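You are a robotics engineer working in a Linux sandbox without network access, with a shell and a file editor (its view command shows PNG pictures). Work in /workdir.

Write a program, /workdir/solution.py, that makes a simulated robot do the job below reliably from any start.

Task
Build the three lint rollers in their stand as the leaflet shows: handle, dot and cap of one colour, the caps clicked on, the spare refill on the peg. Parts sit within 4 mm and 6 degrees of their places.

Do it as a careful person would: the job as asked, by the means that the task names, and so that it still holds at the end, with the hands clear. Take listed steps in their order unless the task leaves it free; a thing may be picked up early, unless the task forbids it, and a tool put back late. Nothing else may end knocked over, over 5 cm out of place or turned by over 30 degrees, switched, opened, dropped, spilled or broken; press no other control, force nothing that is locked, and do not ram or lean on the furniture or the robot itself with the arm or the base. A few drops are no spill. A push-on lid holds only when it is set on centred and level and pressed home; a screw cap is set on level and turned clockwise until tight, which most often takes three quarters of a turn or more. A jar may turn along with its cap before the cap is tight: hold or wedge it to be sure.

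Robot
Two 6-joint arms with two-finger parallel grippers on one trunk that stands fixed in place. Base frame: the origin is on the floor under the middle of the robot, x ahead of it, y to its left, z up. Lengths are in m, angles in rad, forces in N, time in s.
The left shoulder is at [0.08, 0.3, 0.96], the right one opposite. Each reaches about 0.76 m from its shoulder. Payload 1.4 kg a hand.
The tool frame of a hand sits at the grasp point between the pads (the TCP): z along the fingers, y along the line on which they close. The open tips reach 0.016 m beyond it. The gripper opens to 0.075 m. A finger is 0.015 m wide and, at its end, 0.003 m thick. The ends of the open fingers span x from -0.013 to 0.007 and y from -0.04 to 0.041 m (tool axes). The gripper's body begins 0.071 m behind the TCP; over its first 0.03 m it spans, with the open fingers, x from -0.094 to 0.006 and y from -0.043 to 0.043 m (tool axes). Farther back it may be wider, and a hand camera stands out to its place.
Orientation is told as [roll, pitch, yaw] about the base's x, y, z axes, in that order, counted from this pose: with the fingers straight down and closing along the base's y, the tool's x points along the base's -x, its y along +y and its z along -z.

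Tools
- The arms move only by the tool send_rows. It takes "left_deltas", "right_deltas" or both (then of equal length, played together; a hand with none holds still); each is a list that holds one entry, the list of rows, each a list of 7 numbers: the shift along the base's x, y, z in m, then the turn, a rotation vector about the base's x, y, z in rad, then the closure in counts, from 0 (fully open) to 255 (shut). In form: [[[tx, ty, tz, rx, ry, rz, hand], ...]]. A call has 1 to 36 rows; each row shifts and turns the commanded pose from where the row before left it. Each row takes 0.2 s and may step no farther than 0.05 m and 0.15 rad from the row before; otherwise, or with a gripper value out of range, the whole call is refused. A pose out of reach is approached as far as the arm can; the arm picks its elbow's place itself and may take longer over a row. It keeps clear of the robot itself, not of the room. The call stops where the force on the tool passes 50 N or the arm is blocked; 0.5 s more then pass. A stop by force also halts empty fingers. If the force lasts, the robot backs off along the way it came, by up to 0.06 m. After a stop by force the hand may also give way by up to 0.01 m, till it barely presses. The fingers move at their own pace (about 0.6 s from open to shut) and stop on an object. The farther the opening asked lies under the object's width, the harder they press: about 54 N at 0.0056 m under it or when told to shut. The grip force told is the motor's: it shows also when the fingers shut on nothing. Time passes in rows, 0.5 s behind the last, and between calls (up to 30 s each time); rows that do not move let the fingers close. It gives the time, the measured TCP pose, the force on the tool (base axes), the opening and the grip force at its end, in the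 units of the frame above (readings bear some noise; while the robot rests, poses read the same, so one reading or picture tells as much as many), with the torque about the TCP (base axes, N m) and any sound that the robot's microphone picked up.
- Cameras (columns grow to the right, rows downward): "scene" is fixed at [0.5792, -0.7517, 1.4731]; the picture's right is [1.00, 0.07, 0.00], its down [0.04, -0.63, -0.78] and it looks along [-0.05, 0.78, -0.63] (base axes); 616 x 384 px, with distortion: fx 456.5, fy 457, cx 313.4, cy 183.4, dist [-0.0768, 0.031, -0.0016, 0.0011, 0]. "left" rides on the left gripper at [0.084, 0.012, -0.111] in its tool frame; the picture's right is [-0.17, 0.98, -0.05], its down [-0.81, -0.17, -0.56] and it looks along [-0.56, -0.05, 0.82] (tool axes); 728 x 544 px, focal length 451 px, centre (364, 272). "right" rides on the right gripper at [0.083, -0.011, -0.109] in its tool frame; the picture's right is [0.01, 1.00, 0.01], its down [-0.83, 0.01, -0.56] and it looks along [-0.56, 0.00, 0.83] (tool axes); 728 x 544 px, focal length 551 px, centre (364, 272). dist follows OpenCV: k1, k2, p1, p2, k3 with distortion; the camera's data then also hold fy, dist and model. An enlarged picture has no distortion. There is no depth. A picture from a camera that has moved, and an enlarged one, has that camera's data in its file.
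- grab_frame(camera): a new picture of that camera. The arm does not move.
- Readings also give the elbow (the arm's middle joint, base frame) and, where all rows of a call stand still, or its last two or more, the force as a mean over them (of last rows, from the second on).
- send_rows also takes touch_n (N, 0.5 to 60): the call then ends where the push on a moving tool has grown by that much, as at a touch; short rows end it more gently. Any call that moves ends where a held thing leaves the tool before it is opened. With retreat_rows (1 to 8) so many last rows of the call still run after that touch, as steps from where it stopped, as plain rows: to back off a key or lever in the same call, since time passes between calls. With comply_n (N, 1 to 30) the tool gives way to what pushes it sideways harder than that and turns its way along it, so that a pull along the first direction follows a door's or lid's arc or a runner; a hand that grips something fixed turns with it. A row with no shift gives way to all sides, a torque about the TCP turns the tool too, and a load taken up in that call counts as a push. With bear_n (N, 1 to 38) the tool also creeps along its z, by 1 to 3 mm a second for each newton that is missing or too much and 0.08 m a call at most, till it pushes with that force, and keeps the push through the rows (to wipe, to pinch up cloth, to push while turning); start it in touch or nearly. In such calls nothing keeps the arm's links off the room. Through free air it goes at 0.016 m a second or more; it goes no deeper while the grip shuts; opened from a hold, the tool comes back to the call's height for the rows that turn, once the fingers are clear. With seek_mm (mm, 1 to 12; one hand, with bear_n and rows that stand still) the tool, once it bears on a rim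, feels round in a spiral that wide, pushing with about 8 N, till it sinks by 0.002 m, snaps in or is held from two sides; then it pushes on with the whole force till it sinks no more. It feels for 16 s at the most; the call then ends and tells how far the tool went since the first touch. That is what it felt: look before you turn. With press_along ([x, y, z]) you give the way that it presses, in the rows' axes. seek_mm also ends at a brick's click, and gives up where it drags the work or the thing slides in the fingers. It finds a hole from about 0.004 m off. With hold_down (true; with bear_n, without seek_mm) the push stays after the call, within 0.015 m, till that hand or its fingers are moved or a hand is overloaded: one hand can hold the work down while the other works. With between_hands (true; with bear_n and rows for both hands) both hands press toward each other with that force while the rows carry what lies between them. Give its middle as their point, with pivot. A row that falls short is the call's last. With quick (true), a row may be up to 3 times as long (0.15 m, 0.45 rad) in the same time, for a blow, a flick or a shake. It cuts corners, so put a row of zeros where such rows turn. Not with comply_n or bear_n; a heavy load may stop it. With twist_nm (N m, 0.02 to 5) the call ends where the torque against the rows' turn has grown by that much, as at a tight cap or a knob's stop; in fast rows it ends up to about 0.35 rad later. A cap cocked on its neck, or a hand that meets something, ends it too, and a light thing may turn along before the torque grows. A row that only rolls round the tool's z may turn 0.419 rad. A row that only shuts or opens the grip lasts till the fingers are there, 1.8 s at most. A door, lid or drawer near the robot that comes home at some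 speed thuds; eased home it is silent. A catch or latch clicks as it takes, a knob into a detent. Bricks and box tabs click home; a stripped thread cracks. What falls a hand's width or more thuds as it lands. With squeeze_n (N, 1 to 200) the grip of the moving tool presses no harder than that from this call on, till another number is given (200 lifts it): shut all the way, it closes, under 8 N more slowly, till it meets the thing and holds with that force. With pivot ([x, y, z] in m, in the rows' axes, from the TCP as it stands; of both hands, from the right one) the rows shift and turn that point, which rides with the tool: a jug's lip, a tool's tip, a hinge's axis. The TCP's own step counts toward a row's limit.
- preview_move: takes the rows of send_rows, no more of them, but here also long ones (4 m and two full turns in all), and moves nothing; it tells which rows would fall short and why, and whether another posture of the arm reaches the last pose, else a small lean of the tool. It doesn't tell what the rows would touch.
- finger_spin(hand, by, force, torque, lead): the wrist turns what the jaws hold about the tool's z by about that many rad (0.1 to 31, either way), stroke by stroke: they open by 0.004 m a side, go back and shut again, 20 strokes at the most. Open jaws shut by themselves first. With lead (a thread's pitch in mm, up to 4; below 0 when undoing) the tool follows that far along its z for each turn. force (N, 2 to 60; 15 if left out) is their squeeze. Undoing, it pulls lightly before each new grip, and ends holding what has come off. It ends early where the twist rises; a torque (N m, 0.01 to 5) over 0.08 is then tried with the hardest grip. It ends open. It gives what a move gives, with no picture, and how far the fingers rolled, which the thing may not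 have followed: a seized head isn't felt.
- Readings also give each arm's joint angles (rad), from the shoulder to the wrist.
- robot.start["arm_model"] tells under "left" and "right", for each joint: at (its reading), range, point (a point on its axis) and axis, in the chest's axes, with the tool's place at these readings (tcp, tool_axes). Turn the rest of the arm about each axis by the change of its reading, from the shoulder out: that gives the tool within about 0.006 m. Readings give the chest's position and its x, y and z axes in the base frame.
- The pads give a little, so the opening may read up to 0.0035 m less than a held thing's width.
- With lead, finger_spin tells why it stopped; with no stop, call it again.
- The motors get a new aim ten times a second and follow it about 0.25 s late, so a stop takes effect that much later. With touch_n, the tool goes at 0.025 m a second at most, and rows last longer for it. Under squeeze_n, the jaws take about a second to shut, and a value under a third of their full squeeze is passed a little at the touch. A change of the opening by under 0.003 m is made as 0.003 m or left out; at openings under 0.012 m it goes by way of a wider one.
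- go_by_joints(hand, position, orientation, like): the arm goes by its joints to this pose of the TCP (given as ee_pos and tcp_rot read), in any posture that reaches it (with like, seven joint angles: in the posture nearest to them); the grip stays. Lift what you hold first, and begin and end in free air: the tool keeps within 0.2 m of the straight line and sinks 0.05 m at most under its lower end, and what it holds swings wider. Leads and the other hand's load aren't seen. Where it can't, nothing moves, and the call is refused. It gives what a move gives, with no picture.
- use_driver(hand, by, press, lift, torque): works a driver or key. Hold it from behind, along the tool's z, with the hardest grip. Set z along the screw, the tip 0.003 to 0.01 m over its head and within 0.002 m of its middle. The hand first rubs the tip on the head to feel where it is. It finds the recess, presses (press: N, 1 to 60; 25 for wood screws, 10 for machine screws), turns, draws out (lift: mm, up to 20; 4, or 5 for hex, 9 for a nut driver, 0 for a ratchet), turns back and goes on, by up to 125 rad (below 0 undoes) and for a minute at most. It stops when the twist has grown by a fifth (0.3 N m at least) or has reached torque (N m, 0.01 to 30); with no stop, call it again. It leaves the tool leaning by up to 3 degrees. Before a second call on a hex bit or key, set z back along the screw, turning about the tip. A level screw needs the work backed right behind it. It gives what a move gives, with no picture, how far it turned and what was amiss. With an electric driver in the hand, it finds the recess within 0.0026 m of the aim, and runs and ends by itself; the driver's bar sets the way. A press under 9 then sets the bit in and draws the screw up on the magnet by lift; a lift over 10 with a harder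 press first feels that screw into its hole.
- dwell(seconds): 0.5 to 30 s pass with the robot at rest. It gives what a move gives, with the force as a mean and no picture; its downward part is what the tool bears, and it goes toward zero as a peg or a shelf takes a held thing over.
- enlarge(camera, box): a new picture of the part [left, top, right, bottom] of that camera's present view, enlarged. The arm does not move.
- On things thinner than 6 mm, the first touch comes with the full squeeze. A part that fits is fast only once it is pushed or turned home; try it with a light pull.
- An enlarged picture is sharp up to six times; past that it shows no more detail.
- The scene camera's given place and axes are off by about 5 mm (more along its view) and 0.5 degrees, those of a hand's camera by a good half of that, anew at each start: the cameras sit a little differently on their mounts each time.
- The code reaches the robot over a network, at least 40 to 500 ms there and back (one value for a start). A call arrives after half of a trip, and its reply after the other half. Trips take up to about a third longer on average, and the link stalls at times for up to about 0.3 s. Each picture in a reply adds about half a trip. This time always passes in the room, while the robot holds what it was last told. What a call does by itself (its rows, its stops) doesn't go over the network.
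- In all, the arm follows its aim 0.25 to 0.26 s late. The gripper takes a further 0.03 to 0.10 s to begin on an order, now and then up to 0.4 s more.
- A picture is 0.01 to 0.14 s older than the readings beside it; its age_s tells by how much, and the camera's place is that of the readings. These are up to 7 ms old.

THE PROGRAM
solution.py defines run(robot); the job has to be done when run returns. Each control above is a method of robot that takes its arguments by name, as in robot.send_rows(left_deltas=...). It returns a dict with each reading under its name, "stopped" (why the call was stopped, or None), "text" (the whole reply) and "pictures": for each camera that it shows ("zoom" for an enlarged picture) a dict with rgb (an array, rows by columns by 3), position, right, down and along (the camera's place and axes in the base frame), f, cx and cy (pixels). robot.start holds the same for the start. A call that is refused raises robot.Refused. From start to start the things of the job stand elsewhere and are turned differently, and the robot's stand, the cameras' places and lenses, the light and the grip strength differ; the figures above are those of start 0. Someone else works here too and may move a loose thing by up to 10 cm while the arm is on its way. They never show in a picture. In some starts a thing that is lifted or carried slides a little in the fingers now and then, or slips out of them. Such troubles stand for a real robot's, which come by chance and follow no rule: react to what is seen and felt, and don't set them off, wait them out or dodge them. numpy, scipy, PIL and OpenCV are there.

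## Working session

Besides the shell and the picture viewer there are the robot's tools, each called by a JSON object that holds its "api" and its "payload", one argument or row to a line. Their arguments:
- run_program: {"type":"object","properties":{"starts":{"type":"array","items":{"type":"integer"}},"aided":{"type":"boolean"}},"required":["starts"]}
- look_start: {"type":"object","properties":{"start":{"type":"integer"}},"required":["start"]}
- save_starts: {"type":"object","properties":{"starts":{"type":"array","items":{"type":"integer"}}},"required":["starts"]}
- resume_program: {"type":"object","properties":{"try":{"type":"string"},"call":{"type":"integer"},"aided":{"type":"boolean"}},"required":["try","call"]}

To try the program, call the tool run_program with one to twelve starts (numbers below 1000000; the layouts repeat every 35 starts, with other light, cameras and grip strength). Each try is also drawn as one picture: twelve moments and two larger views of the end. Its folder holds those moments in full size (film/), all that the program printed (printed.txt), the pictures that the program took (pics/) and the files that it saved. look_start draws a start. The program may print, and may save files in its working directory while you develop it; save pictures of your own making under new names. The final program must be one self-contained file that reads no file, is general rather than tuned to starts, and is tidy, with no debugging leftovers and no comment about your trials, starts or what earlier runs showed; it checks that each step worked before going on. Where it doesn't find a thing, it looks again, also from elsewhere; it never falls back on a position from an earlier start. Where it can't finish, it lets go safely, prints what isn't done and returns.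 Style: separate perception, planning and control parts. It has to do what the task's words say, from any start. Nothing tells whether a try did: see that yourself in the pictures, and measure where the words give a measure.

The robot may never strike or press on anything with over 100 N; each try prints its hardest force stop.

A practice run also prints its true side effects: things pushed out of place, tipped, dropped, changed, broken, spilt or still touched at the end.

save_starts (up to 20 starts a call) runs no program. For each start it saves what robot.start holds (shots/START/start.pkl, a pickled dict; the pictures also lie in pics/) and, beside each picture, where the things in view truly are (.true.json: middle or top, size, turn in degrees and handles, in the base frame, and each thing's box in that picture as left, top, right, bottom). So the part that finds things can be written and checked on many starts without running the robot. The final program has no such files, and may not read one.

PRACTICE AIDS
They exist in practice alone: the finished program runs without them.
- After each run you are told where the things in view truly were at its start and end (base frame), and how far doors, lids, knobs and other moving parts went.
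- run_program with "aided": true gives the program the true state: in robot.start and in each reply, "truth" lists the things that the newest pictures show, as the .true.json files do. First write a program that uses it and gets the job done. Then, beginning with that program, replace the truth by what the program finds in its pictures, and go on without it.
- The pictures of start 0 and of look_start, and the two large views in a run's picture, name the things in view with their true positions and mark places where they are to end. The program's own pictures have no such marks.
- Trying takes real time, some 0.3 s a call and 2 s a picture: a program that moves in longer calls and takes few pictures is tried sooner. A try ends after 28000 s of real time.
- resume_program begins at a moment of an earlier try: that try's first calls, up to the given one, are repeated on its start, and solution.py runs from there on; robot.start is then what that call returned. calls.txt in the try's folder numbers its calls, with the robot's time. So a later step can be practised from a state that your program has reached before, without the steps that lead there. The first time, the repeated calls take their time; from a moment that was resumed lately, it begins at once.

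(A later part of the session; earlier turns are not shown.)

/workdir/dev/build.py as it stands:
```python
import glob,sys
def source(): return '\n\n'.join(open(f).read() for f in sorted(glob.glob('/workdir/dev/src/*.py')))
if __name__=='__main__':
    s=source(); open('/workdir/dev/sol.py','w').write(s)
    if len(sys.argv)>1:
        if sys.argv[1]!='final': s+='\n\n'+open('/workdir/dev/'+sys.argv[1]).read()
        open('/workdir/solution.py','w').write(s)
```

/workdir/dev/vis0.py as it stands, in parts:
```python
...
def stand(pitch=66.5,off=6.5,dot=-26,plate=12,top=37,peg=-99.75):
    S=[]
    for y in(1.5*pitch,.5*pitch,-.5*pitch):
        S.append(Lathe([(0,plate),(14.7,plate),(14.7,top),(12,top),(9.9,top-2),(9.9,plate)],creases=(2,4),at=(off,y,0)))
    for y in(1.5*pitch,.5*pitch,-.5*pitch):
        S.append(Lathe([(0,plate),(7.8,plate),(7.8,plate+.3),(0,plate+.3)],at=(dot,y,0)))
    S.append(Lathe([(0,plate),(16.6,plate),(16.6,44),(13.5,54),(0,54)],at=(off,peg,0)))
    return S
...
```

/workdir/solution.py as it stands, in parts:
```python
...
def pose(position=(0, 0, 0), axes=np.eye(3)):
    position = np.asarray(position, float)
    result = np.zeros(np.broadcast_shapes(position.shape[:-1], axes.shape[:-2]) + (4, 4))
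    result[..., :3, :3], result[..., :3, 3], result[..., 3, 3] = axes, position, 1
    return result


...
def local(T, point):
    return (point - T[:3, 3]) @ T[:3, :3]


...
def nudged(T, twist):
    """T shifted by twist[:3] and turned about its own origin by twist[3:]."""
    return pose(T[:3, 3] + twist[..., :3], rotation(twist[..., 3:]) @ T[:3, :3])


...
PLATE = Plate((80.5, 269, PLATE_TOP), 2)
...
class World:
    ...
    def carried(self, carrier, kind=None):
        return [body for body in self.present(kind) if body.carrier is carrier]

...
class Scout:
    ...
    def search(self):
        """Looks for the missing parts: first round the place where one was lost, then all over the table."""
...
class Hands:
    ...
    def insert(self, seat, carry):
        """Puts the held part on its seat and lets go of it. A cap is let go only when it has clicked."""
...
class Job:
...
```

View /workdir/runs/021_start54/film.png

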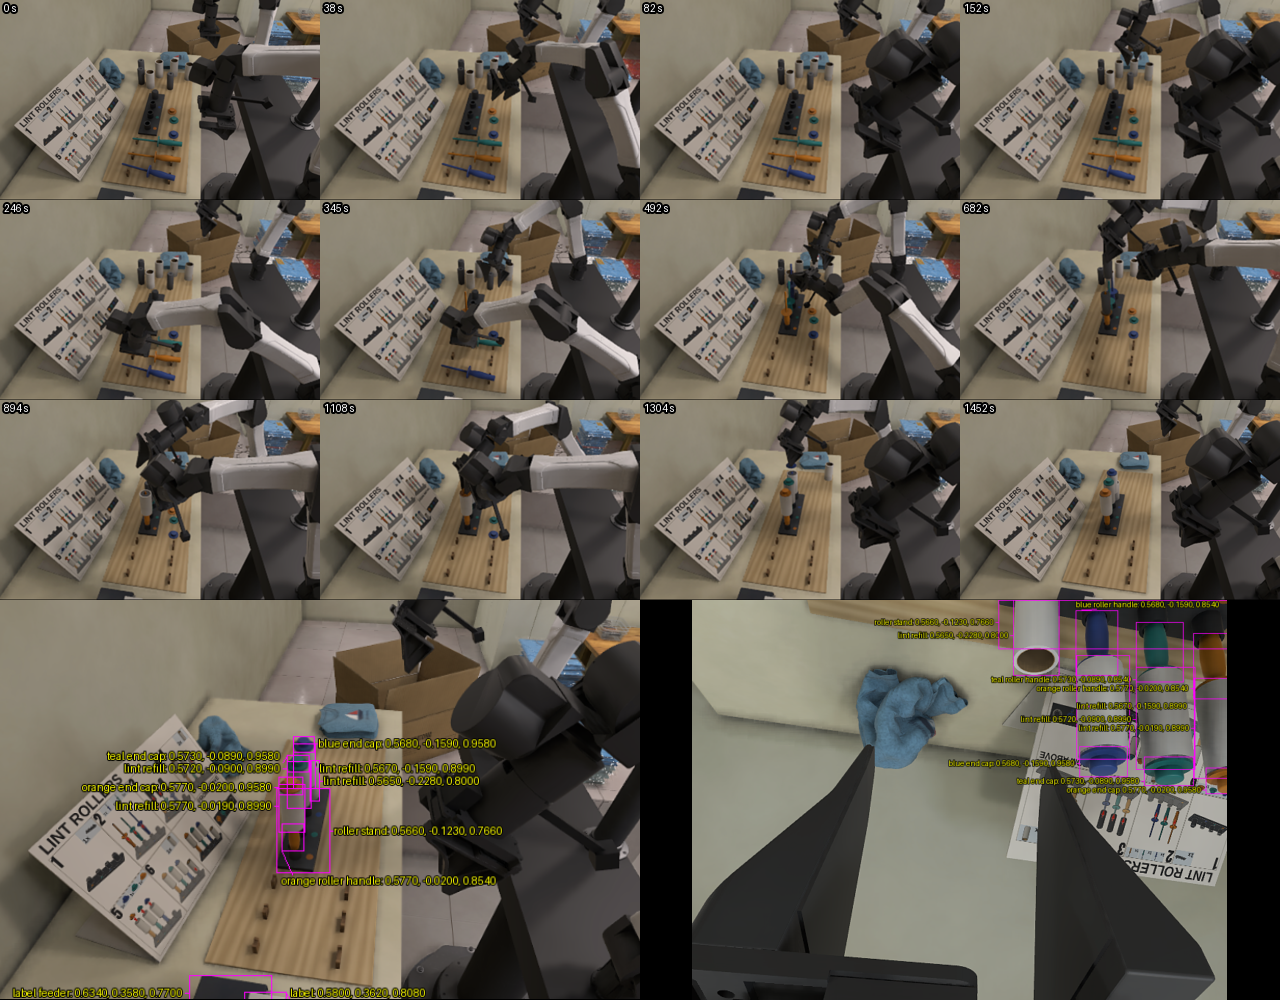

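{"api": "run_program", "payload": {
  "starts": [20,21,22,23,24,25,26,27,28,29]
}}

```text
start 20: the program ran to its end; ended at 1268 s after 458 calls; force stops 0; side effects: none; picture: runs/022_start20/film.png
truly, at the start (base frame, m): orange roller handle middle [0.519, 0.264, 0.773], turned -93.0 degrees; roller drum middle [0.402, -0.316, 0.797], turned 122.0 degrees; lint refill middle [0.43, -0.229, 0.797], turned 17.0 degrees; teal roller handle middle [0.515, 0.19, 0.773], turned -93.0 degrees; roller drum middle [0.542, -0.248, 0.797], turned 91.0 degrees; lint refill middle [0.6, -0.178, 0.797], turned -125.0 degrees; blue roller handle middle [0.522, 0.338, 0.773], turned -93.0 degrees; roller drum middle [0.638, -0.228, 0.797], turned -73.0 degrees; lint refill middle [0.569, -0.327, 0.797], turned -142.0 degrees; lint refill middle [0.682, -0.366, 0.794], turned -5.0 degrees; orange end cap middle [0.457, 0.01, 0.756], turned -64.0 degrees; teal end cap middle [0.42, 0.097, 0.756], turned 171.0 degrees; blue end cap middle [0.428, -0.145, 0.756], turned 0.0 degrees; folded blue t-shirt middle [0.52, -0.482, 0.771]; folded blue t-shirt middle [0.515, -0.476, 0.751]; roller parts board middle [0.526, 0.006, 0.758], turned -93.0 degrees
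truly, at the end (base frame, m): orange roller handle middle [0.566, 0.108, 0.863], turned -75.0 degrees; lint refill middle [0.565, 0.108, 0.908], turned 54.0 degrees; teal roller handle middle [0.563, 0.039, 0.863], turned -87.0 degrees; lint refill middle [0.562, 0.04, 0.908], turned -104.0 degrees; blue roller handle middle [0.559, -0.03, 0.863], turned -90.0 degrees; lint refill middle [0.558, -0.031, 0.908], turned -105.0 degrees; lint refill middle [0.557, -0.098, 0.809], turned 30.0 degrees; orange end cap middle [0.566, 0.108, 0.966], turned -58.0 degrees; teal end cap middle [0.563, 0.039, 0.966], turned 133.0 degrees; blue end cap middle [0.559, -0.03, 0.966], turned 16.0 degrees; label middle [0.561, 0.49, 0.817], turned -93.0 degrees; folded blue t-shirt middle [0.52, -0.482, 0.771]; folded blue t-shirt middle [0.515, -0.476, 0.751]; label feeder middle [0.616, 0.487, 0.779], turned -93.0 degrees
All parts are in their places.

start 21: the program ran to its end; ended at 1334 s after 456 calls; force stops 0; side effects: none; picture: runs/022_start21/film.png
truly, at the start (base frame, m): orange roller handle middle [0.47, 0.131, 0.773], turned -101.0 degrees; roller drum middle [0.543, -0.413, 0.798], turned -118.0 degrees; lint refill middle [0.322, -0.309, 0.798], turned -95.0 degrees; teal roller handle middle [0.46, 0.067, 0.775], turned -96.0 degrees; roller drum middle [0.601, -0.408, 0.793], turned 34.0 degrees; lint refill middle [0.523, -0.337, 0.798], turned -76.0 degrees; blue roller handle middle [0.475, 0.211, 0.775], turned -96.0 degrees; roller drum middle [0.43, -0.286, 0.798], turned -51.0 degrees; lint refill middle [0.299, -0.428, 0.798], turned 133.0 degrees; lint refill middle [0.45, -0.429, 0.798], turned -166.0 degrees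; orange end cap middle [0.385, -0.047, 0.758], turned -54.0 degrees; teal end cap middle [0.573, -0.216, 0.758], turned 154.0 degrees; blue end cap middle [0.387, -0.116, 0.758], turned -86.0 degrees; folded blue t-shirt middle [0.414, -0.597, 0.774]; folded blue t-shirt middle [0.408, -0.591, 0.754]; roller parts board middle [0.461, -0.113, 0.76], turned -96.0 degrees
truly, at the end (base frame, m): orange roller handle middle [0.506, -0.016, 0.862], turned -86.0 degrees; lint refill middle [0.506, -0.015, 0.907], turned -66.0 degrees; teal roller handle middle [0.498, -0.083, 0.862], turned -92.0 degrees; lint refill middle [0.498, -0.083, 0.907], turned -37.0 degrees; blue roller handle middle [0.491, -0.15, 0.862], turned -132.0 degrees; lint refill middle [0.485, -0.217, 0.81], turned -54.0 degrees; lint refill middle [0.49, -0.151, 0.907], turned -90.0 degrees; orange end cap middle [0.506, -0.016, 0.964], turned -48.0 degrees; teal end cap middle [0.498, -0.083, 0.964], turned 161.0 degrees; blue end cap middle [0.491, -0.15, 0.964], turned -80.0 degrees; label middle [0.523, 0.368, 0.82], turned -96.0 degrees; label feeder middle [0.578, 0.362, 0.782], turned -96.0 degrees; roller stand middle [0.49, -0.116, 0.777], turned -96.0 degrees; roller parts board middle [0.461, -0.113, 0.76], turned -96.0 degrees; folded blue t-shirt middle [0.414, -0.597, 0.774]; folded blue t-shirt middle [0.408, -0.591, 0.754]
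All parts are in their places.

start 22: the program ran to its end; ended at 1298 s after 452 calls; force stops 0; side effects: none; picture: runs/022_start22/film.png
truly, at the start (base frame, m): orange roller handle middle [0.426, 0.222, 0.769], turned -87.0 degrees; roller drum middle [0.513, -0.326, 0.793], turned -54.0 degrees; lint refill middle [0.37, -0.32, 0.793], turned 56.0 degrees; teal roller handle middle [0.43, 0.147, 0.769], turned -87.0 degrees; roller drum middle [0.611, -0.271, 0.793], turned -149.0 degrees; lint refill middle [0.467, -0.368, 0.793], turned 139.0 degrees; blue roller handle middle [0.421, 0.297, 0.769], turned -87.0 degrees; roller drum middle [0.483, -0.271, 0.793], turned 113.0 degrees; lint refill middle [0.362, -0.385, 0.793], turned 104.0 degrees; lint refill middle [0.587, -0.384, 0.793], turned 109.0 degrees; orange end cap middle [0.403, -0.015, 0.751], turned -4.0 degrees; teal end cap middle [0.337, -0.108, 0.751], turned 73.0 degrees; blue end cap middle [0.353, 0.041, 0.751], turned -90.0 degrees; label middle [0.444, 0.449, 0.813], turned -87.0 degrees; folded blue t-shirt middle [0.507, -0.522, 0.766]; folded blue t-shirt middle [0.501, -0.517, 0.747]
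truly, at the end (base frame, m): orange roller handle middle [0.49, 0.071, 0.859], turned -72.0 degrees; lint refill middle [0.495, 0.0, 0.905], turned 88.0 degrees; teal roller handle middle [0.494, 0.001, 0.859], turned -92.0 degrees; lint refill middle [0.498, -0.07, 0.905], turned -149.0 degrees; blue roller handle middle [0.498, -0.069, 0.859], turned -116.0 degrees; lint refill middle [0.501, -0.138, 0.805], turned -114.0 degrees; lint refill middle [0.49, 0.072, 0.905], turned -179.0 degrees; orange end cap middle [0.49, 0.071, 0.964], turned 4.0 degrees; teal end cap middle [0.494, 0.001, 0.964], turned 96.0 degrees; blue end cap middle [0.498, -0.069, 0.964], turned -105.0 degrees; label middle [0.444, 0.449, 0.813], turned -87.0 degrees; label feeder middle [0.499, 0.452, 0.775], turned -87.0 degrees; folded blue t-shirt middle [0.507, -0.522, 0.766]; folded blue t-shirt middle [0.501, -0.517, 0.747]
All parts are in their places.

start 23: the program ran to its end; ended at 1378 s after 468 calls; force stops 0; side effects: none; picture: runs/022_start23/film.png
truly, at the start (base frame, m): orange roller handle middle [0.465, 0.284, 0.759], turned -96.0 degrees; roller drum middle [0.539, -0.287, 0.782], turned 33.0 degrees; lint refill middle [0.306, -0.306, 0.782], turned -9.0 degrees; teal roller handle middle [0.45, 0.146, 0.759], turned -96.0 degrees; roller drum middle [0.651, -0.226, 0.748], turned 93.0 degrees; lint refill middle [0.375, -0.262, 0.782], turned 27.0 degrees; blue roller handle middle [0.457, 0.215, 0.759], turned -96.0 degrees; roller drum middle [0.498, -0.35, 0.782], turned 54.0 degrees; lint refill middle [0.461, -0.268, 0.782], turned 8.0 degrees; lint refill middle [0.583, -0.402, 0.776], turned -79.0 degrees; orange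 end cap middle [0.352, -0.151, 0.743], turned -119.0 degrees; teal end cap middle [0.406, 0.058, 0.743], turned -158.0 degrees; blue end cap middle [0.384, -0.027, 0.743], turned -48.0 degrees; folded blue t-shirt middle [0.375, -0.513, 0.759]; folded blue t-shirt middle [0.372, -0.505, 0.74]; roller parts board middle [0.451, -0.027, 0.745], turned -96.0 degrees
truly, at the end (base frame, m): orange roller handle middle [0.493, 0.067, 0.843], turned -81.0 degrees; lint refill middle [0.479, -0.063, 0.885], turned 11.0 degrees; teal roller handle middle [0.487, 0.002, 0.843], turned -82.0 degrees; lint refill middle [0.486, 0.003, 0.885], turned 49.0 degrees; blue roller handle middle [0.48, -0.062, 0.843], turned -109.0 degrees; lint refill middle [0.474, -0.126, 0.793], turned 4.0 degrees; lint refill middle [0.493, 0.068, 0.885], turned -5.0 degrees; orange end cap middle [0.493, 0.067, 0.94], turned -89.0 degrees; teal end cap middle [0.487, 0.002, 0.94], turned -159.0 degrees; blue end cap middle [0.48, -0.062, 0.94], turned -56.0 degrees; label middle [0.513, 0.455, 0.806], turned -96.0 degrees; folded blue t-shirt middle [0.375, -0.513, 0.759]; folded blue t-shirt middle [0.372, -0.505, 0.74]; label feeder middle [0.567, 0.449, 0.768], turned -96.0 degrees
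All parts are in their places.

start 24: the program ran to its end; ended at 1295 s after 467 calls; force stops 0; side effects: none; picture: runs/022_start24/film.png
truly, at the start (base frame, m): orange roller handle middle [0.531, 0.173, 0.772], turned -94.0 degrees; roller drum middle [0.414, -0.258, 0.796], turned -154.0 degrees; lint refill middle [0.39, -0.379, 0.796], turned -132.0 degrees; teal roller handle middle [0.526, 0.099, 0.772], turned -94.0 degrees; roller drum middle [0.588, -0.324, 0.796], turned 112.0 degrees; lint refill middle [0.462, -0.428, 0.796], turned 175.0 degrees; blue roller handle middle [0.535, 0.247, 0.772], turned -94.0 degrees; roller drum middle [0.638, -0.363, 0.796], turned -134.0 degrees; lint refill middle [0.538, -0.394, 0.796], turned 76.0 degrees; lint refill middle [0.504, -0.296, 0.796], turned 83.0 degrees; orange end cap middle [0.447, 0.044, 0.754], turned 160.0 degrees; teal end cap middle [0.655, -0.283, 0.754], turned 145.0 degrees; blue end cap middle [0.466, -0.037, 0.754], turned -2.0 degrees; folded blue t-shirt middle [0.472, -0.583, 0.77]; folded blue t-shirt middle [0.465, -0.577, 0.75]; dispatch carton front flap middle [0.308, -0.777, 0.725], turned to 6.0 degrees (shut -90.0, open 60.0)
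truly, at the end (base frame, m): orange roller handle middle [0.576, 0.017, 0.861], turned -62.0 degrees; lint refill middle [0.564, -0.19, 0.808], turned -139.0 degrees; teal roller handle middle [0.571, -0.052, 0.861], turned -107.0 degrees; lint refill middle [0.566, -0.122, 0.906], turned 152.0 degrees; blue roller handle middle [0.567, -0.121, 0.861], turned -109.0 degrees; lint refill middle [0.573, -0.052, 0.906], turned 80.0 degrees; lint refill middle [0.575, 0.016, 0.906], turned 159.0 degrees; orange end cap middle [0.576, 0.017, 0.965], turned 160.0 degrees; teal end cap middle [0.571, -0.052, 0.965], turned 167.0 degrees; blue end cap middle [0.567, -0.121, 0.965], turned -10.0 degrees; label middle [0.576, 0.399, 0.816], turned -94.0 degrees; folded blue t-shirt middle [0.472, -0.583, 0.77]; label feeder middle [0.631, 0.395, 0.778], turned -94.0 degrees; folded blue t-shirt middle [0.465, -0.577, 0.75]; roller stand middle [0.565, -0.086, 0.774], turned -94.0 degrees
truly, parts that move: dispatch carton front flap turns from -90 (shut) to 60 (open) degrees: 6 at the start, 6 to 6 on the way, 6 at the end; mailer right inner wall turns from 90 (shut) to 0 (open) degrees: -0 at the start, -0 to -0 on the way, -0 at the end
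All parts are in their places.

start 25: the program ran to its end; ended at 1419 s after 464 calls; force stops 0; side effects: none; picture: runs/022_start25/film.png
truly, at the start (base frame, m): orange roller handle middle [0.414, 0.199, 0.766], turned -87.0 degrees; roller drum middle [0.498, -0.358, 0.789], turned 14.0 degrees; lint refill middle [0.328, -0.378, 0.789], turned -124.0 degrees; teal roller handle middle [0.41, 0.269, 0.766], turned -87.0 degrees; roller drum middle [0.581, -0.262, 0.789], turned 1.0 degrees; lint refill middle [0.408, -0.368, 0.789], turned 15.0 degrees; blue roller handle middle [0.418, 0.129, 0.766], turned -87.0 degrees; roller drum middle [0.364, -0.249, 0.789], turned -61.0 degrees; lint refill middle [0.443, -0.257, 0.789], turned 79.0 degrees; lint refill middle [0.639, -0.39, 0.783], turned 175.0 degrees; orange end cap middle [0.345, -0.066, 0.75], turned -82.0 degrees; teal end cap middle [0.384, -0.139, 0.75], turned -108.0 degrees; blue end cap middle [0.388, 0.023, 0.75], turned 173.0 degrees; folded blue t-shirt middle [0.448, -0.537, 0.766]; folded blue t-shirt middle [0.44, -0.534, 0.746]; roller parts board middle [0.448, -0.041, 0.752], turned -87.0 degrees
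truly, at the end (base frame, m): orange roller handle middle [0.474, 0.058, 0.85], turned -77.0 degrees; lint refill middle [0.487, -0.136, 0.8], turned -101.0 degrees; teal roller handle middle [0.478, -0.007, 0.85], turned -98.0 degrees; lint refill middle [0.48, -0.073, 0.893], turned 120.0 degrees; blue roller handle middle [0.481, -0.072, 0.85], turned -101.0 degrees; lint refill middle [0.477, -0.007, 0.893], turned 103.0 degrees; lint refill middle [0.474, 0.058, 0.893], turned -132.0 degrees; orange end cap middle [0.474, 0.058, 0.948], turned -58.0 degrees; teal end cap middle [0.478, -0.007, 0.948], turned -93.0 degrees; blue end cap middle [0.481, -0.072, 0.948], turned 165.0 degrees; label middle [0.429, 0.443, 0.812], turned -87.0 degrees; label feeder middle [0.484, 0.447, 0.774], turned -87.0 degrees; folded blue t-shirt middle [0.448, -0.537, 0.766]; folded blue t-shirt middle [0.44, -0.534, 0.746]; roller stand middle [0.475, -0.04, 0.768], turned -86.0 degrees; roller parts board middle [0.448, -0.041, 0.752], turned -87.0 degrees
All parts are in their places.

start 26: the program ran to its end; ended at 1393 s after 474 calls; force stops 0; side effects: none; picture: runs/022_start26/film.png
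truly, at the start (base frame, m): orange roller handle middle [0.494, 0.109, 0.768], turned -96.0 degrees; roller drum middle [0.331, -0.4, 0.792], turned 117.0 degrees; lint refill middle [0.416, -0.421, 0.792], turned 172.0 degrees; teal roller handle middle [0.486, 0.035, 0.768], turned -96.0 degrees; roller drum middle [0.461, -0.392, 0.792], turned 26.0 degrees; lint refill middle [0.594, -0.469, 0.792], turned 160.0 degrees; blue roller handle middle [0.503, 0.182, 0.768], turned -96.0 degrees; roller drum middle [0.508, -0.409, 0.792], turned 13.0 degrees; lint refill middle [0.605, -0.408, 0.792], turned -19.0 degrees; lint refill middle [0.48, -0.465, 0.792], turned 12.0 degrees; orange end cap middle [0.42, -0.052, 0.75], turned 61.0 degrees; teal end cap middle [0.603, -0.166, 0.75], turned 118.0 degrees; blue end cap middle [0.443, -0.118, 0.75], turned -83.0 degrees; folded blue t-shirt middle [0.439, -0.659, 0.766]; folded blue t-shirt middle [0.434, -0.652, 0.746]; label middle [0.551, 0.332, 0.812], turned -96.0 degrees
truly, at the end (base frame, m): orange roller handle middle [0.535, -0.05, 0.857], turned -84.0 degrees; lint refill middle [0.51, -0.255, 0.804], turned -63.0 degrees; teal roller handle middle [0.527, -0.118, 0.857], turned -90.0 degrees; lint refill middle [0.519, -0.187, 0.902], turned -156.0 degrees; blue roller handle middle [0.518, -0.187, 0.857], turned -107.0 degrees; lint refill middle [0.526, -0.119, 0.902], turned 55.0 degrees; lint refill middle [0.534, -0.05, 0.902], turned 78.0 degrees; orange end cap middle [0.535, -0.05, 0.961], turned 53.0 degrees; teal end cap middle [0.527, -0.118, 0.961], turned 57.0 degrees; blue end cap middle [0.518, -0.187, 0.961], turned -69.0 degrees; label middle [0.551, 0.332, 0.812], turned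 -96.0 degrees; roller stand middle [0.517, -0.152, 0.77], turned -97.0 degrees; label feeder middle [0.606, 0.326, 0.774], turned -96.0 degrees; roller parts board middle [0.486, -0.149, 0.752], turned -96.0 degrees
All parts are in their places.

start 27: the program ran to its end; ended at 2038 s after 655 calls; force stops 0; side effects: none; picture: runs/022_start27/film.png
truly, at the start (base frame, m): orange roller handle middle [0.432, 0.111, 0.769], turned -93.0 degrees; roller drum middle [0.346, -0.334, 0.792], turned 101.0 degrees; lint refill middle [0.562, -0.298, 0.792], turned 54.0 degrees; teal roller handle middle [0.436, 0.184, 0.769], turned -93.0 degrees; roller drum middle [0.466, -0.28, 0.792], turned -121.0 degrees; lint refill middle [0.406, -0.37, 0.792], turned -63.0 degrees; blue roller handle middle [0.44, 0.256, 0.769], turned -93.0 degrees; roller drum middle [0.526, -0.405, 0.792], turned -174.0 degrees; lint refill middle [0.374, -0.259, 0.792], turned -99.0 degrees; lint refill middle [0.466, -0.384, 0.792], turned 117.0 degrees; orange end cap middle [0.325, -0.133, 0.751], turned -35.0 degrees; teal end cap middle [0.378, -0.047, 0.751], turned 39.0 degrees; blue end cap middle [0.332, 0.054, 0.751], turned 168.0 degrees; folded blue t-shirt middle [0.456, -0.571, 0.767]; folded blue t-shirt middle [0.449, -0.567, 0.747]; roller parts board middle [0.443, -0.068, 0.753], turned -93.0 degrees
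truly, at the end (base frame, m): orange roller handle middle [0.491, 0.111, 0.856], turned -66.0 degrees; lint refill middle [0.513, -0.022, 0.9], turned 81.0 degrees; teal roller handle middle [0.501, 0.045, 0.856], turned -84.0 degrees; lint refill middle [0.49, 0.112, 0.9], turned -8.0 degrees; blue roller handle middle [0.511, -0.022, 0.856], turned -109.0 degrees; lint refill middle [0.501, 0.046, 0.9], turned -72.0 degrees; lint refill middle [0.522, -0.089, 0.804], turned -142.0 degrees; orange end cap middle [0.491, 0.111, 0.957], turned -15.0 degrees; teal end cap middle [0.501, 0.045, 0.957], turned 30.0 degrees; blue end cap middle [0.511, -0.022, 0.957], turned 157.0 degrees; label middle [0.479, 0.416, 0.813], turned -93.0 degrees; label feeder middle [0.534, 0.413, 0.775], turned -93.0 degrees; folded blue t-shirt middle [0.456, -0.571, 0.767]; folded blue t-shirt middle [0.449, -0.567, 0.747]
the left drum: the seat is not seen where it was
the left drum: a stand is no longer where it was
the left drum: a refill is no longer where it was
the left drum: a refill is no longer where it was
the left drum: a cap is no longer where it was
the left drum: a drum is no longer where it was
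the left drum: a refill is no longer where it was
the left drum: a cap is no longer where it was
the left drum: a refill is no longer where it was
the left drum: a drum is no longer where it was
the middle drum: a cap is no longer where it was
All parts are in their places.

start 28: the program ran to its end; ended at 1456 s after 509 calls; force stops 0; side effects: none; picture: runs/022_start28/film.png
truly, at the start (base frame, m): orange roller handle middle [0.51, 0.288, 0.764], turned -97.0 degrees; roller drum middle [0.418, -0.29, 0.787], turned -11.0 degrees; lint refill middle [0.541, -0.273, 0.787], turned 147.0 degrees; teal roller handle middle [0.492, 0.148, 0.764], turned -97.0 degrees; roller drum middle [0.314, -0.413, 0.75], turned 171.0 degrees; lint refill middle [0.419, -0.352, 0.787], turned 31.0 degrees; blue roller handle middle [0.501, 0.218, 0.764], turned -97.0 degrees; roller drum middle [0.658, -0.382, 0.75], turned 88.0 degrees; lint refill middle [0.598, -0.325, 0.787], turned 85.0 degrees; lint refill middle [0.556, -0.206, 0.787], turned 179.0 degrees; orange end cap middle [0.393, -0.017, 0.747], turned 64.0 degrees; teal end cap middle [0.338, -0.177, 0.747], turned 163.0 degrees; blue end cap middle [0.414, 0.072, 0.747], turned -75.0 degrees; folded blue t-shirt middle [0.498, -0.52, 0.763]; folded blue t-shirt middle [0.492, -0.515, 0.743]; label middle [0.561, 0.452, 0.809], turned -97.0 degrees
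truly, at the end (base frame, m): orange roller handle middle [0.535, 0.067, 0.849], turned -81.0 degrees; lint refill middle [0.519, -0.064, 0.892], turned 169.0 degrees; teal roller handle middle [0.527, 0.001, 0.849], turned -95.0 degrees; lint refill middle [0.512, -0.13, 0.798], turned 31.0 degrees; blue roller handle middle [0.52, -0.064, 0.849], turned -97.0 degrees; lint refill middle [0.536, 0.066, 0.892], turned 130.0 degrees; lint refill middle [0.527, 0.001, 0.892], turned -120.0 degrees; orange end cap middle [0.535, 0.067, 0.948], turned 64.0 degrees; teal end cap middle [0.527, 0.001, 0.948], turned -174.0 degrees; blue end cap middle [0.52, -0.064, 0.948], turned -83.0 degrees; label middle [0.561, 0.452, 0.809], turned -97.0 degrees; folded blue t-shirt middle [0.498, -0.52, 0.763]; folded blue t-shirt middle [0.492, -0.515, 0.743]; label feeder middle [0.615, 0.446, 0.771], turned -97.0 degrees
All parts are in their places.

start 29: the program ran to its end; ended at 1506 s after 534 calls; force stops 0; side effects: none; picture: runs/022_start29/film.png
truly, at the start (base frame, m): orange roller handle middle [0.421, 0.083, 0.778], turned -96.0 degrees; roller drum middle [0.448, -0.412, 0.801], turned 32.0 degrees; lint refill middle [0.281, -0.417, 0.801], turned -34.0 degrees; teal roller handle middle [0.428, 0.152, 0.778], turned -96.0 degrees; roller drum middle [0.281, -0.333, 0.801], turned 140.0 degrees; lint refill middle [0.348, -0.411, 0.801], turned 69.0 degrees; blue roller handle middle [0.435, 0.229, 0.776], turned -90.0 degrees; roller drum middle [0.382, -0.279, 0.801], turned -56.0 degrees; lint refill middle [0.328, -0.354, 0.801], turned 108.0 degrees; lint refill middle [0.517, -0.371, 0.801], turned -11.0 degrees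; orange end cap middle [0.303, -0.228, 0.762], turned 81.0 degrees; teal end cap middle [0.312, -0.081, 0.762], turned -21.0 degrees; blue end cap middle [0.339, 0.025, 0.762], turned -138.0 degrees; folded blue t-shirt middle [0.393, -0.602, 0.778]; folded blue t-shirt middle [0.386, -0.597, 0.758]; label middle [0.483, 0.39, 0.824], turned -96.0 degrees
truly, at the end (base frame, m): orange roller handle middle [0.466, 0.003, 0.863], turned -84.0 degrees; lint refill middle [0.454, -0.126, 0.905], turned -53.0 degrees; teal roller handle middle [0.459, -0.062, 0.863], turned -105.0 degrees; lint refill middle [0.446, -0.191, 0.812], turned 78.0 degrees; blue roller handle middle [0.453, -0.127, 0.863], turned -128.0 degrees; lint refill middle [0.46, -0.062, 0.905], turned -162.0 degrees; lint refill middle [0.466, 0.005, 0.905], turned 56.0 degrees; orange end cap middle [0.466, 0.003, 0.961], turned 180.0 degrees; teal end cap middle [0.459, -0.062, 0.961], turned -44.0 degrees; blue end cap middle [0.453, -0.127, 0.961], turned -154.0 degrees; label middle [0.483, 0.39, 0.824], turned -96.0 degrees; label feeder middle [0.538, 0.385, 0.786], turned -96.0 degrees; roller stand middle [0.451, -0.094, 0.78], turned -96.0 degrees; roller parts board middle [0.423, -0.091, 0.763], turned -96.0 degrees; folded blue t-shirt middle [0.393, -0.602, 0.778]; folded blue t-shirt middle [0.386, -0.597, 0.758]
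the right arm stopped (stopped in row 11 (right hand): the held thing left the tool; the commanded pose is now the measured one)
the right refill: the refill slipped out of the fingers
the left cap: a cap is no longer where it was
All parts are in their places.
```

```bash
cd /workdir; ls runs/022_start27/pics | wc -l; ls runs/022_start27/pics | sed -n 1,6p; ls runs/022_start27/film
```

```text
498
000_left.json
000_left.png
000_right.json
000_right.png
000_scene.json
000_scene.png
00_0s.png
01_55s.png
02_94s.png
03_171s.png
04_312s.png
05_490s.png
06_680s.png
07_943s.png
08_1173s.png
09_1443s.png
10_1693s.png
11_2038s.png
```

View /workdir/runs/022_start27/film.png

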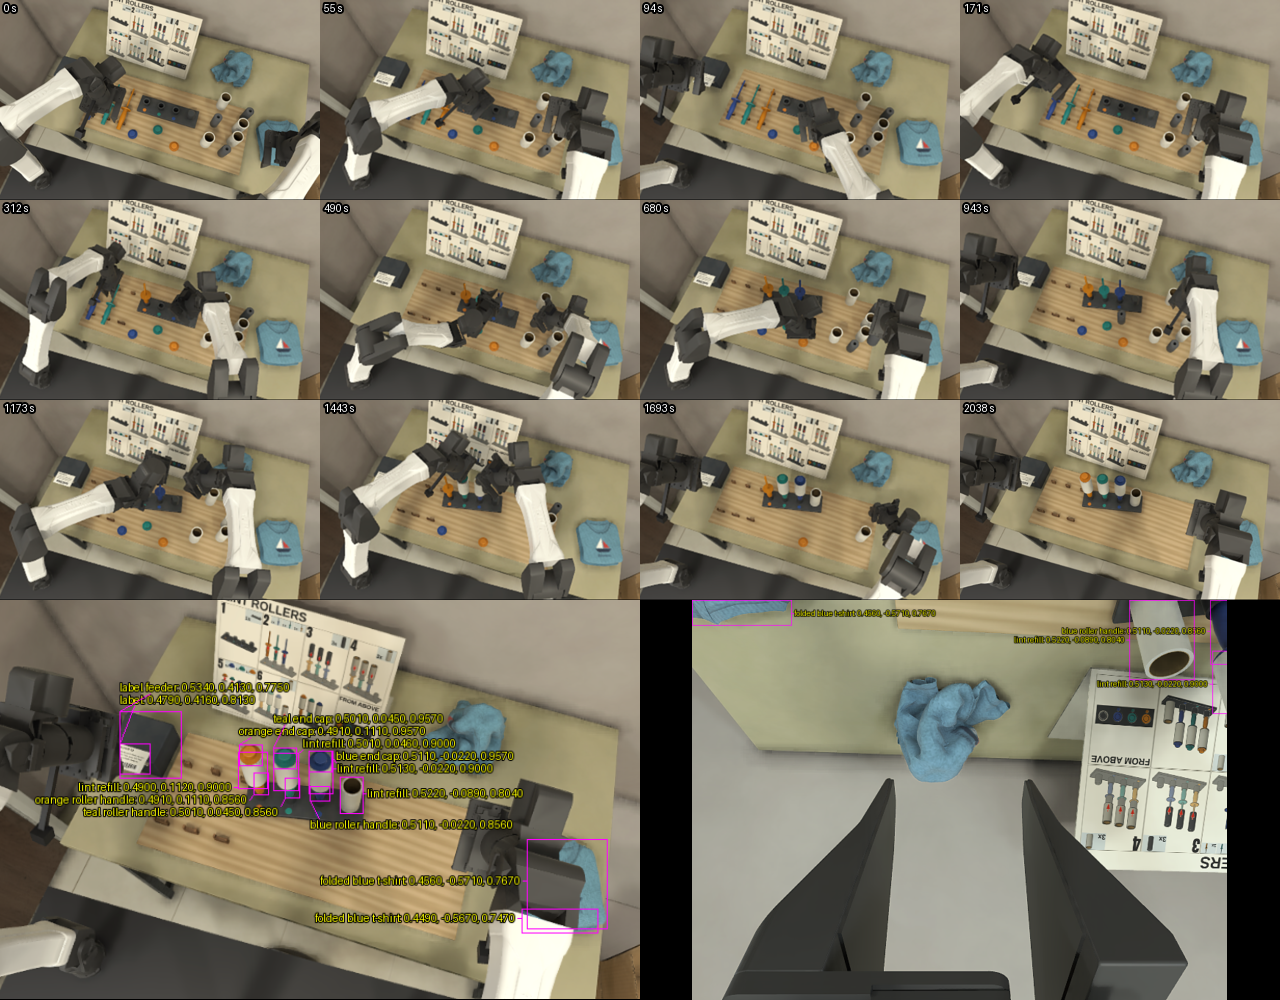

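View /workdir/runs/022_start29/film.png

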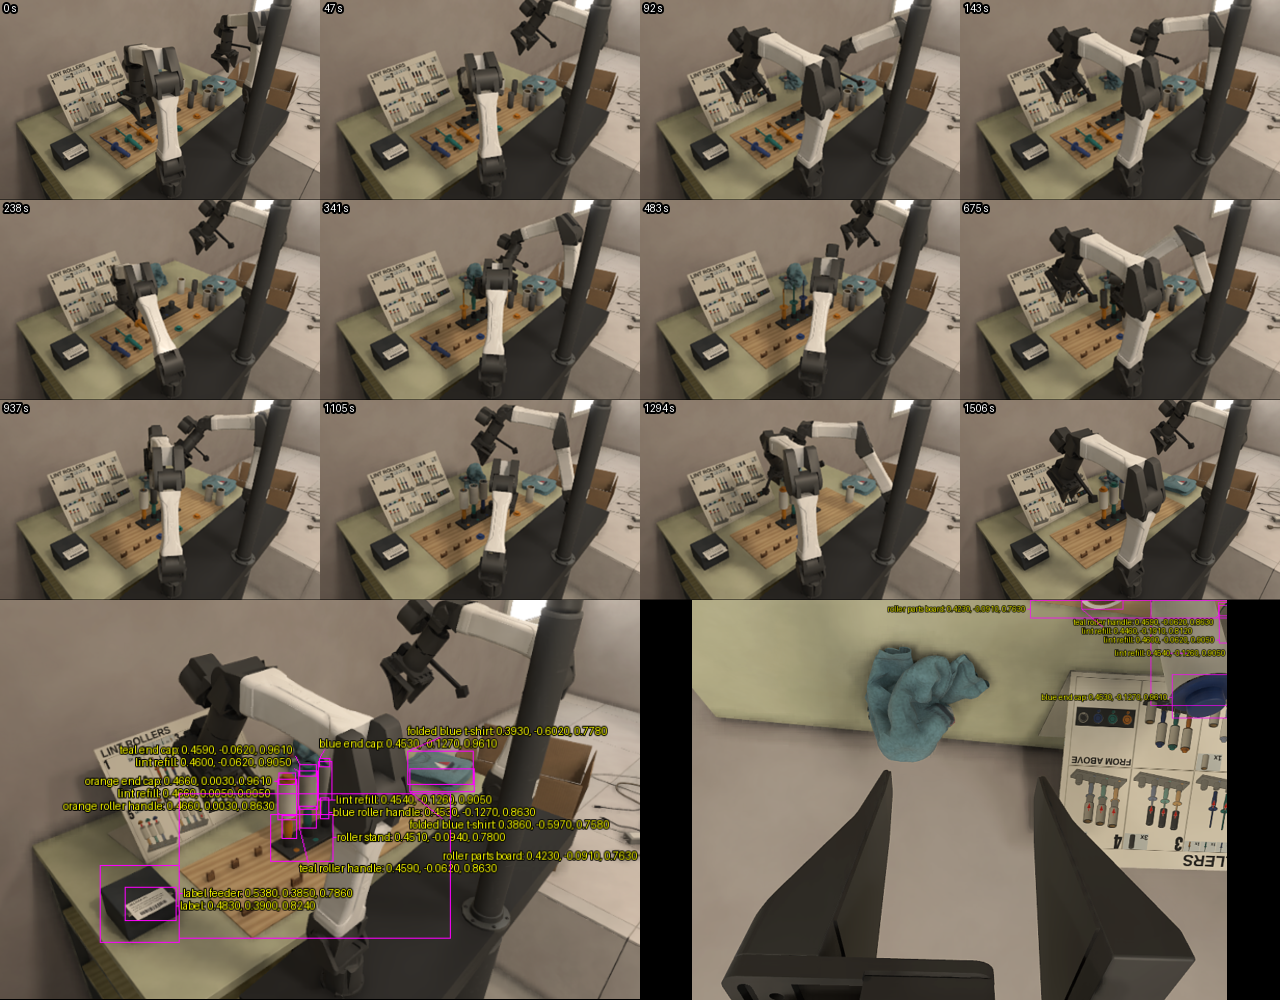

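```bash
cd /workdir/runs/022_start27; awk '$2>395 && $2<640' calls.txt | awk '{printf "%s:%d%s ", $1,$2,substr($4,1,1)}'; echo; ls pics | grep png | awk -F_ '$1>50 && $1<85' | tr '\n' ' '; cat ../../dev/mont.py; cat ../../dev/h5.py
```

```text
121:398s 122:401s 123:401e 124:402g 125:405s 126:406g 127:409s 128:410g 129:411s 130:415s 131:415g 132:421s 133:429s 134:432s 135:432g 136:438s 137:438g 138:443s 139:443g 140:449s 141:449g 142:453s 143:457s 144:460s 145:463s 146:464s 147:469s 148:469g 149:475s 150:480s 151:480e 152:480g 153:485s 154:485g 155:489s 156:490g 157:493s 158:495s 159:500s 160:500g 161:508s 162:510s 163:518s 164:518g 165:525s 166:526g 167:529s 168:529g 169:537s 170:539s 171:539g 172:543s 173:548s 174:548g 175:556s 176:562s 177:562g 178:568s 179:568g 180:573s 181:573g 182:579s 183:579g 184:583s 185:584g 186:589s 187:589g 188:594s 189:594g 190:599s 191:599g 192:604s 193:605g 194:610s 195:610g 196:615s 197:616g 198:621s 199:622g 200:627s 201:627g 202:633s 203:633g 204:639s 205:639g 
052_right.png 055_right.png 057_right.png 060_right.png 062_right.png 065_right.png 067_right.png 071_left.png 074_left.png 076_left.png 079_left.png 081_zoom.png 082_zoom.png 083_zoom.png import sys
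from PIL import Image
def mont(files,out,cols,scale=1.0):
    ims=[Image.open(f).convert('RGB') if isinstance(f,str) else Image.fromarray(f) for f in files]
    if scale!=1: ims=[i.resize((int(i.size[0]*scale),int(i.size[1]*scale)),Image.LANCZOS) for i in ims]
    w=max(i.size[0] for i in ims);h=max(i.size[1] for i in ims)
    rows=(len(ims)+cols-1)//cols
    o=Image.new('RGB',(w*cols,h*rows))
    for k,i in enumerate(ims):o.paste(i,((k%cols)*w,(k//cols)*h))
    o.save(out)
if __name__=='__main__':
    mont(sys.argv[4:],sys.argv[1],int(sys.argv[2]),float(sys.argv[3]))
import sys; sys.path.insert(0,'/workdir/dev')
def run(robot):
    import hook,os,re
    k=int(re.search(r'start(\d+)',os.getcwd()).group(1)); rnd=np.random.default_rng(k)
    def prepare(job,r):
        picks={int(rnd.integers(3)):0,int(rnd.integers(3,9)):0,int(rnd.integers(9,12)):0}
        for i in picks: picks[i]=int(rnd.integers(2))
        send=Driver.send; r.log('DROPS',picks)
        def dropping(s,arm,postures,**o):
            i=sum(x.done for x in job.seats)
            if i in picks and not o and s.holds_something(arm) and s.world.carried(arm) and length(postures[-1]-s.aim[arm])>.05:
                picks[i]-=1
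                if picks[i]<0:
                    del picks[i]; n=int(rnd.uniform(.3,1)*(len(postures)-9))+1; send(s,arm,postures[:n])
                    s.closure[arm]=255*(1-(arm.opening+(.045 if arm.opening<.01 else .012))/.075); send(s,arm,[s.aim[arm]]*3); s.closure[arm]=255.; send(s,arm,[s.aim[arm]]*2)
                    r.log('!! DROPPED',i,'height',round(arm.tool()[2,3]-s.world.board[2,3],3)); s.halt(arm); raise Setback('it left the tool')
            send(s,arm,postures,**o)
        Driver.send=dropping
    hook.run(robot,globals(),prepare)
```

```bash
cd /workdir/runs/022_start27/pics; python3 ../../../dev/mont.py /workdir/m27.png 3 0.55 148_*.png 151_*.png 152_*.png 160_*.png 164_*.png 166_*.png; ls 148_* 151_* 152_* 160_* 164_* 166_* | grep png
```

```text
152_right.png
160_left.png
166_left.pngTraceback (most recent call last):
  File "/workdir/runs/022_start27/pics/../../../dev/mont.py", line 12, in <module>
    mont(sys.argv[4:],sys.argv[1],int(sys.argv[2]),float(sys.argv[3]))
    ~~~~^^^^^^^^^^^^^^^^^^^^^^^^^^^^^^^^^^^^^^^^^^^^^^^^^^^^^^^^^^^^^^
  File "/workdir/runs/022_start27/pics/../../../dev/mont.py", line 4, in mont
    ims=[Image.open(f).convert('RGB') if isinstance(f,str) else Image.fromarray(f) for f in files]
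         ~~~~~~~~~~^^^
    fp = builtins.open(filename, "rb")
FileNotFoundError: [Errno 2] No such file or directory: '148_*.png'
ls: cannot access '148_*': No such file or directory
ls: cannot access '151_*': No such file or directory
ls: cannot access '164_*': No such file or directory
```

View /workdir/m27.png

```text
The path /workdir/m27.png does not exist. Please provide a valid path.
```

```bash
cd /workdir/runs/022_start27/pics; F=$(ls | grep png | awk -F_ '$1>=146 && $1<=172'); echo $F; python3 ../../../dev/mont.py /workdir/m27.png 4 0.42 $F
```

```text
152_right.png 157_zoom.png 158_left.png 160_left.png 162_left.png 166_left.png 170_left.png
```

View /workdir/m27.png

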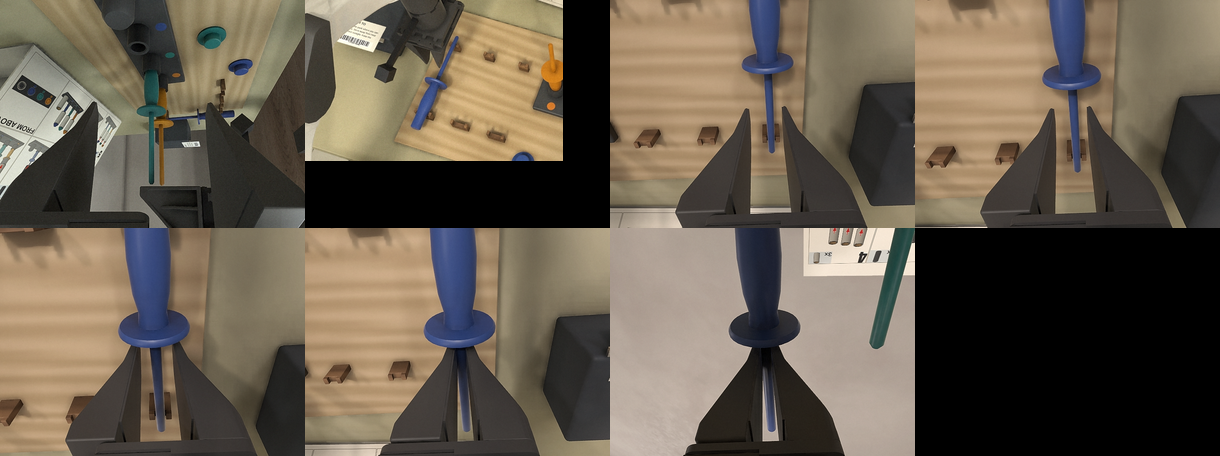

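```bash
cd /workdir/runs/022_start27/pics; F=$(ls | grep png | awk -F_ '$1>=180 && $1<=218'); echo $F; python3 ../../../dev/mont.py /workdir/m27.png 4 0.42 $F
```

```text
185_right.png 188_zoom.png 189_right.png 191_right.png 194_right.png 198_right.png 203_right.png 205_left.png 207_left.png 210_left.png 214_left.png 217_left.png
```

View /workdir/m27.png

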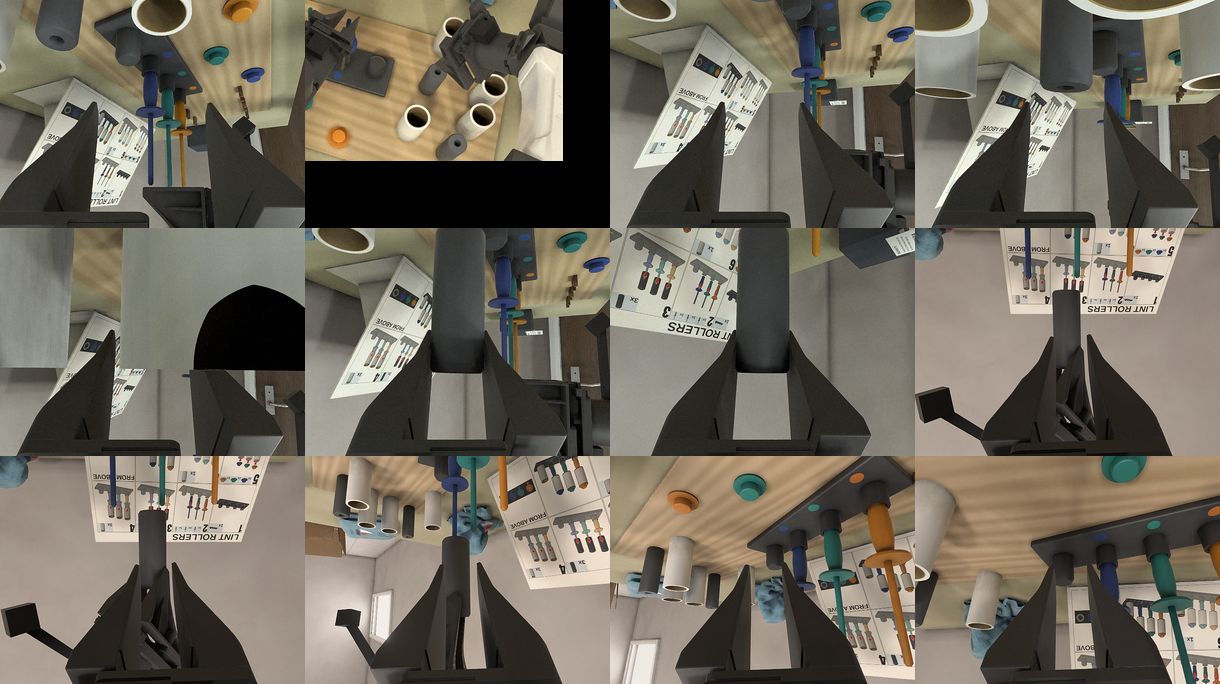

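```bash
cd /workdir/dev; cat > h6.py <<'E'
import sys; sys.path.insert(0,'/workdir/dev')
def run(robot):
    """test: displaces the believed stand once, with a part in hand"""
    import hook,os,re
    k=int(re.search(r'start(\d+)',os.getcwd()).group(1)); rnd=np.random.default_rng(k)
    def prepare(job,r):
        if k<35: return
        picks={(k*5)%13}; w=job.world; adv=Job.advance
        def advance(s,seat):
            i=job.seats.index(seat)
            if i in picks and any(w.carried(a) for a in w.arms.values()):
                picks.clear(); old=w.stand.pose
                for _ in range(200):
                    a=rnd.uniform(0,6.28); d=rnd.uniform(.03,.1); t=np.r_[d*np.cos(a),d*np.sin(a),0,0,0,rnd.uniform(-.3,.3)]
                    new=nudged(old,t)
                    if t[0]<.03 and all(np.any(abs(local(new,b.pose[:3,3])[:2])>PLATE.half[:2]+.03) for b in w.carried(None) if b is not w.stand): break
                w.stand.pose=new; r.log('!! STAND BELIEF MOVED',i,t)
            adv(s,seat)
        Job.advance=advance
    hook.run(robot,globals(),prepare)
E
python3 build.py h6.py
```

```text
(no output)
```

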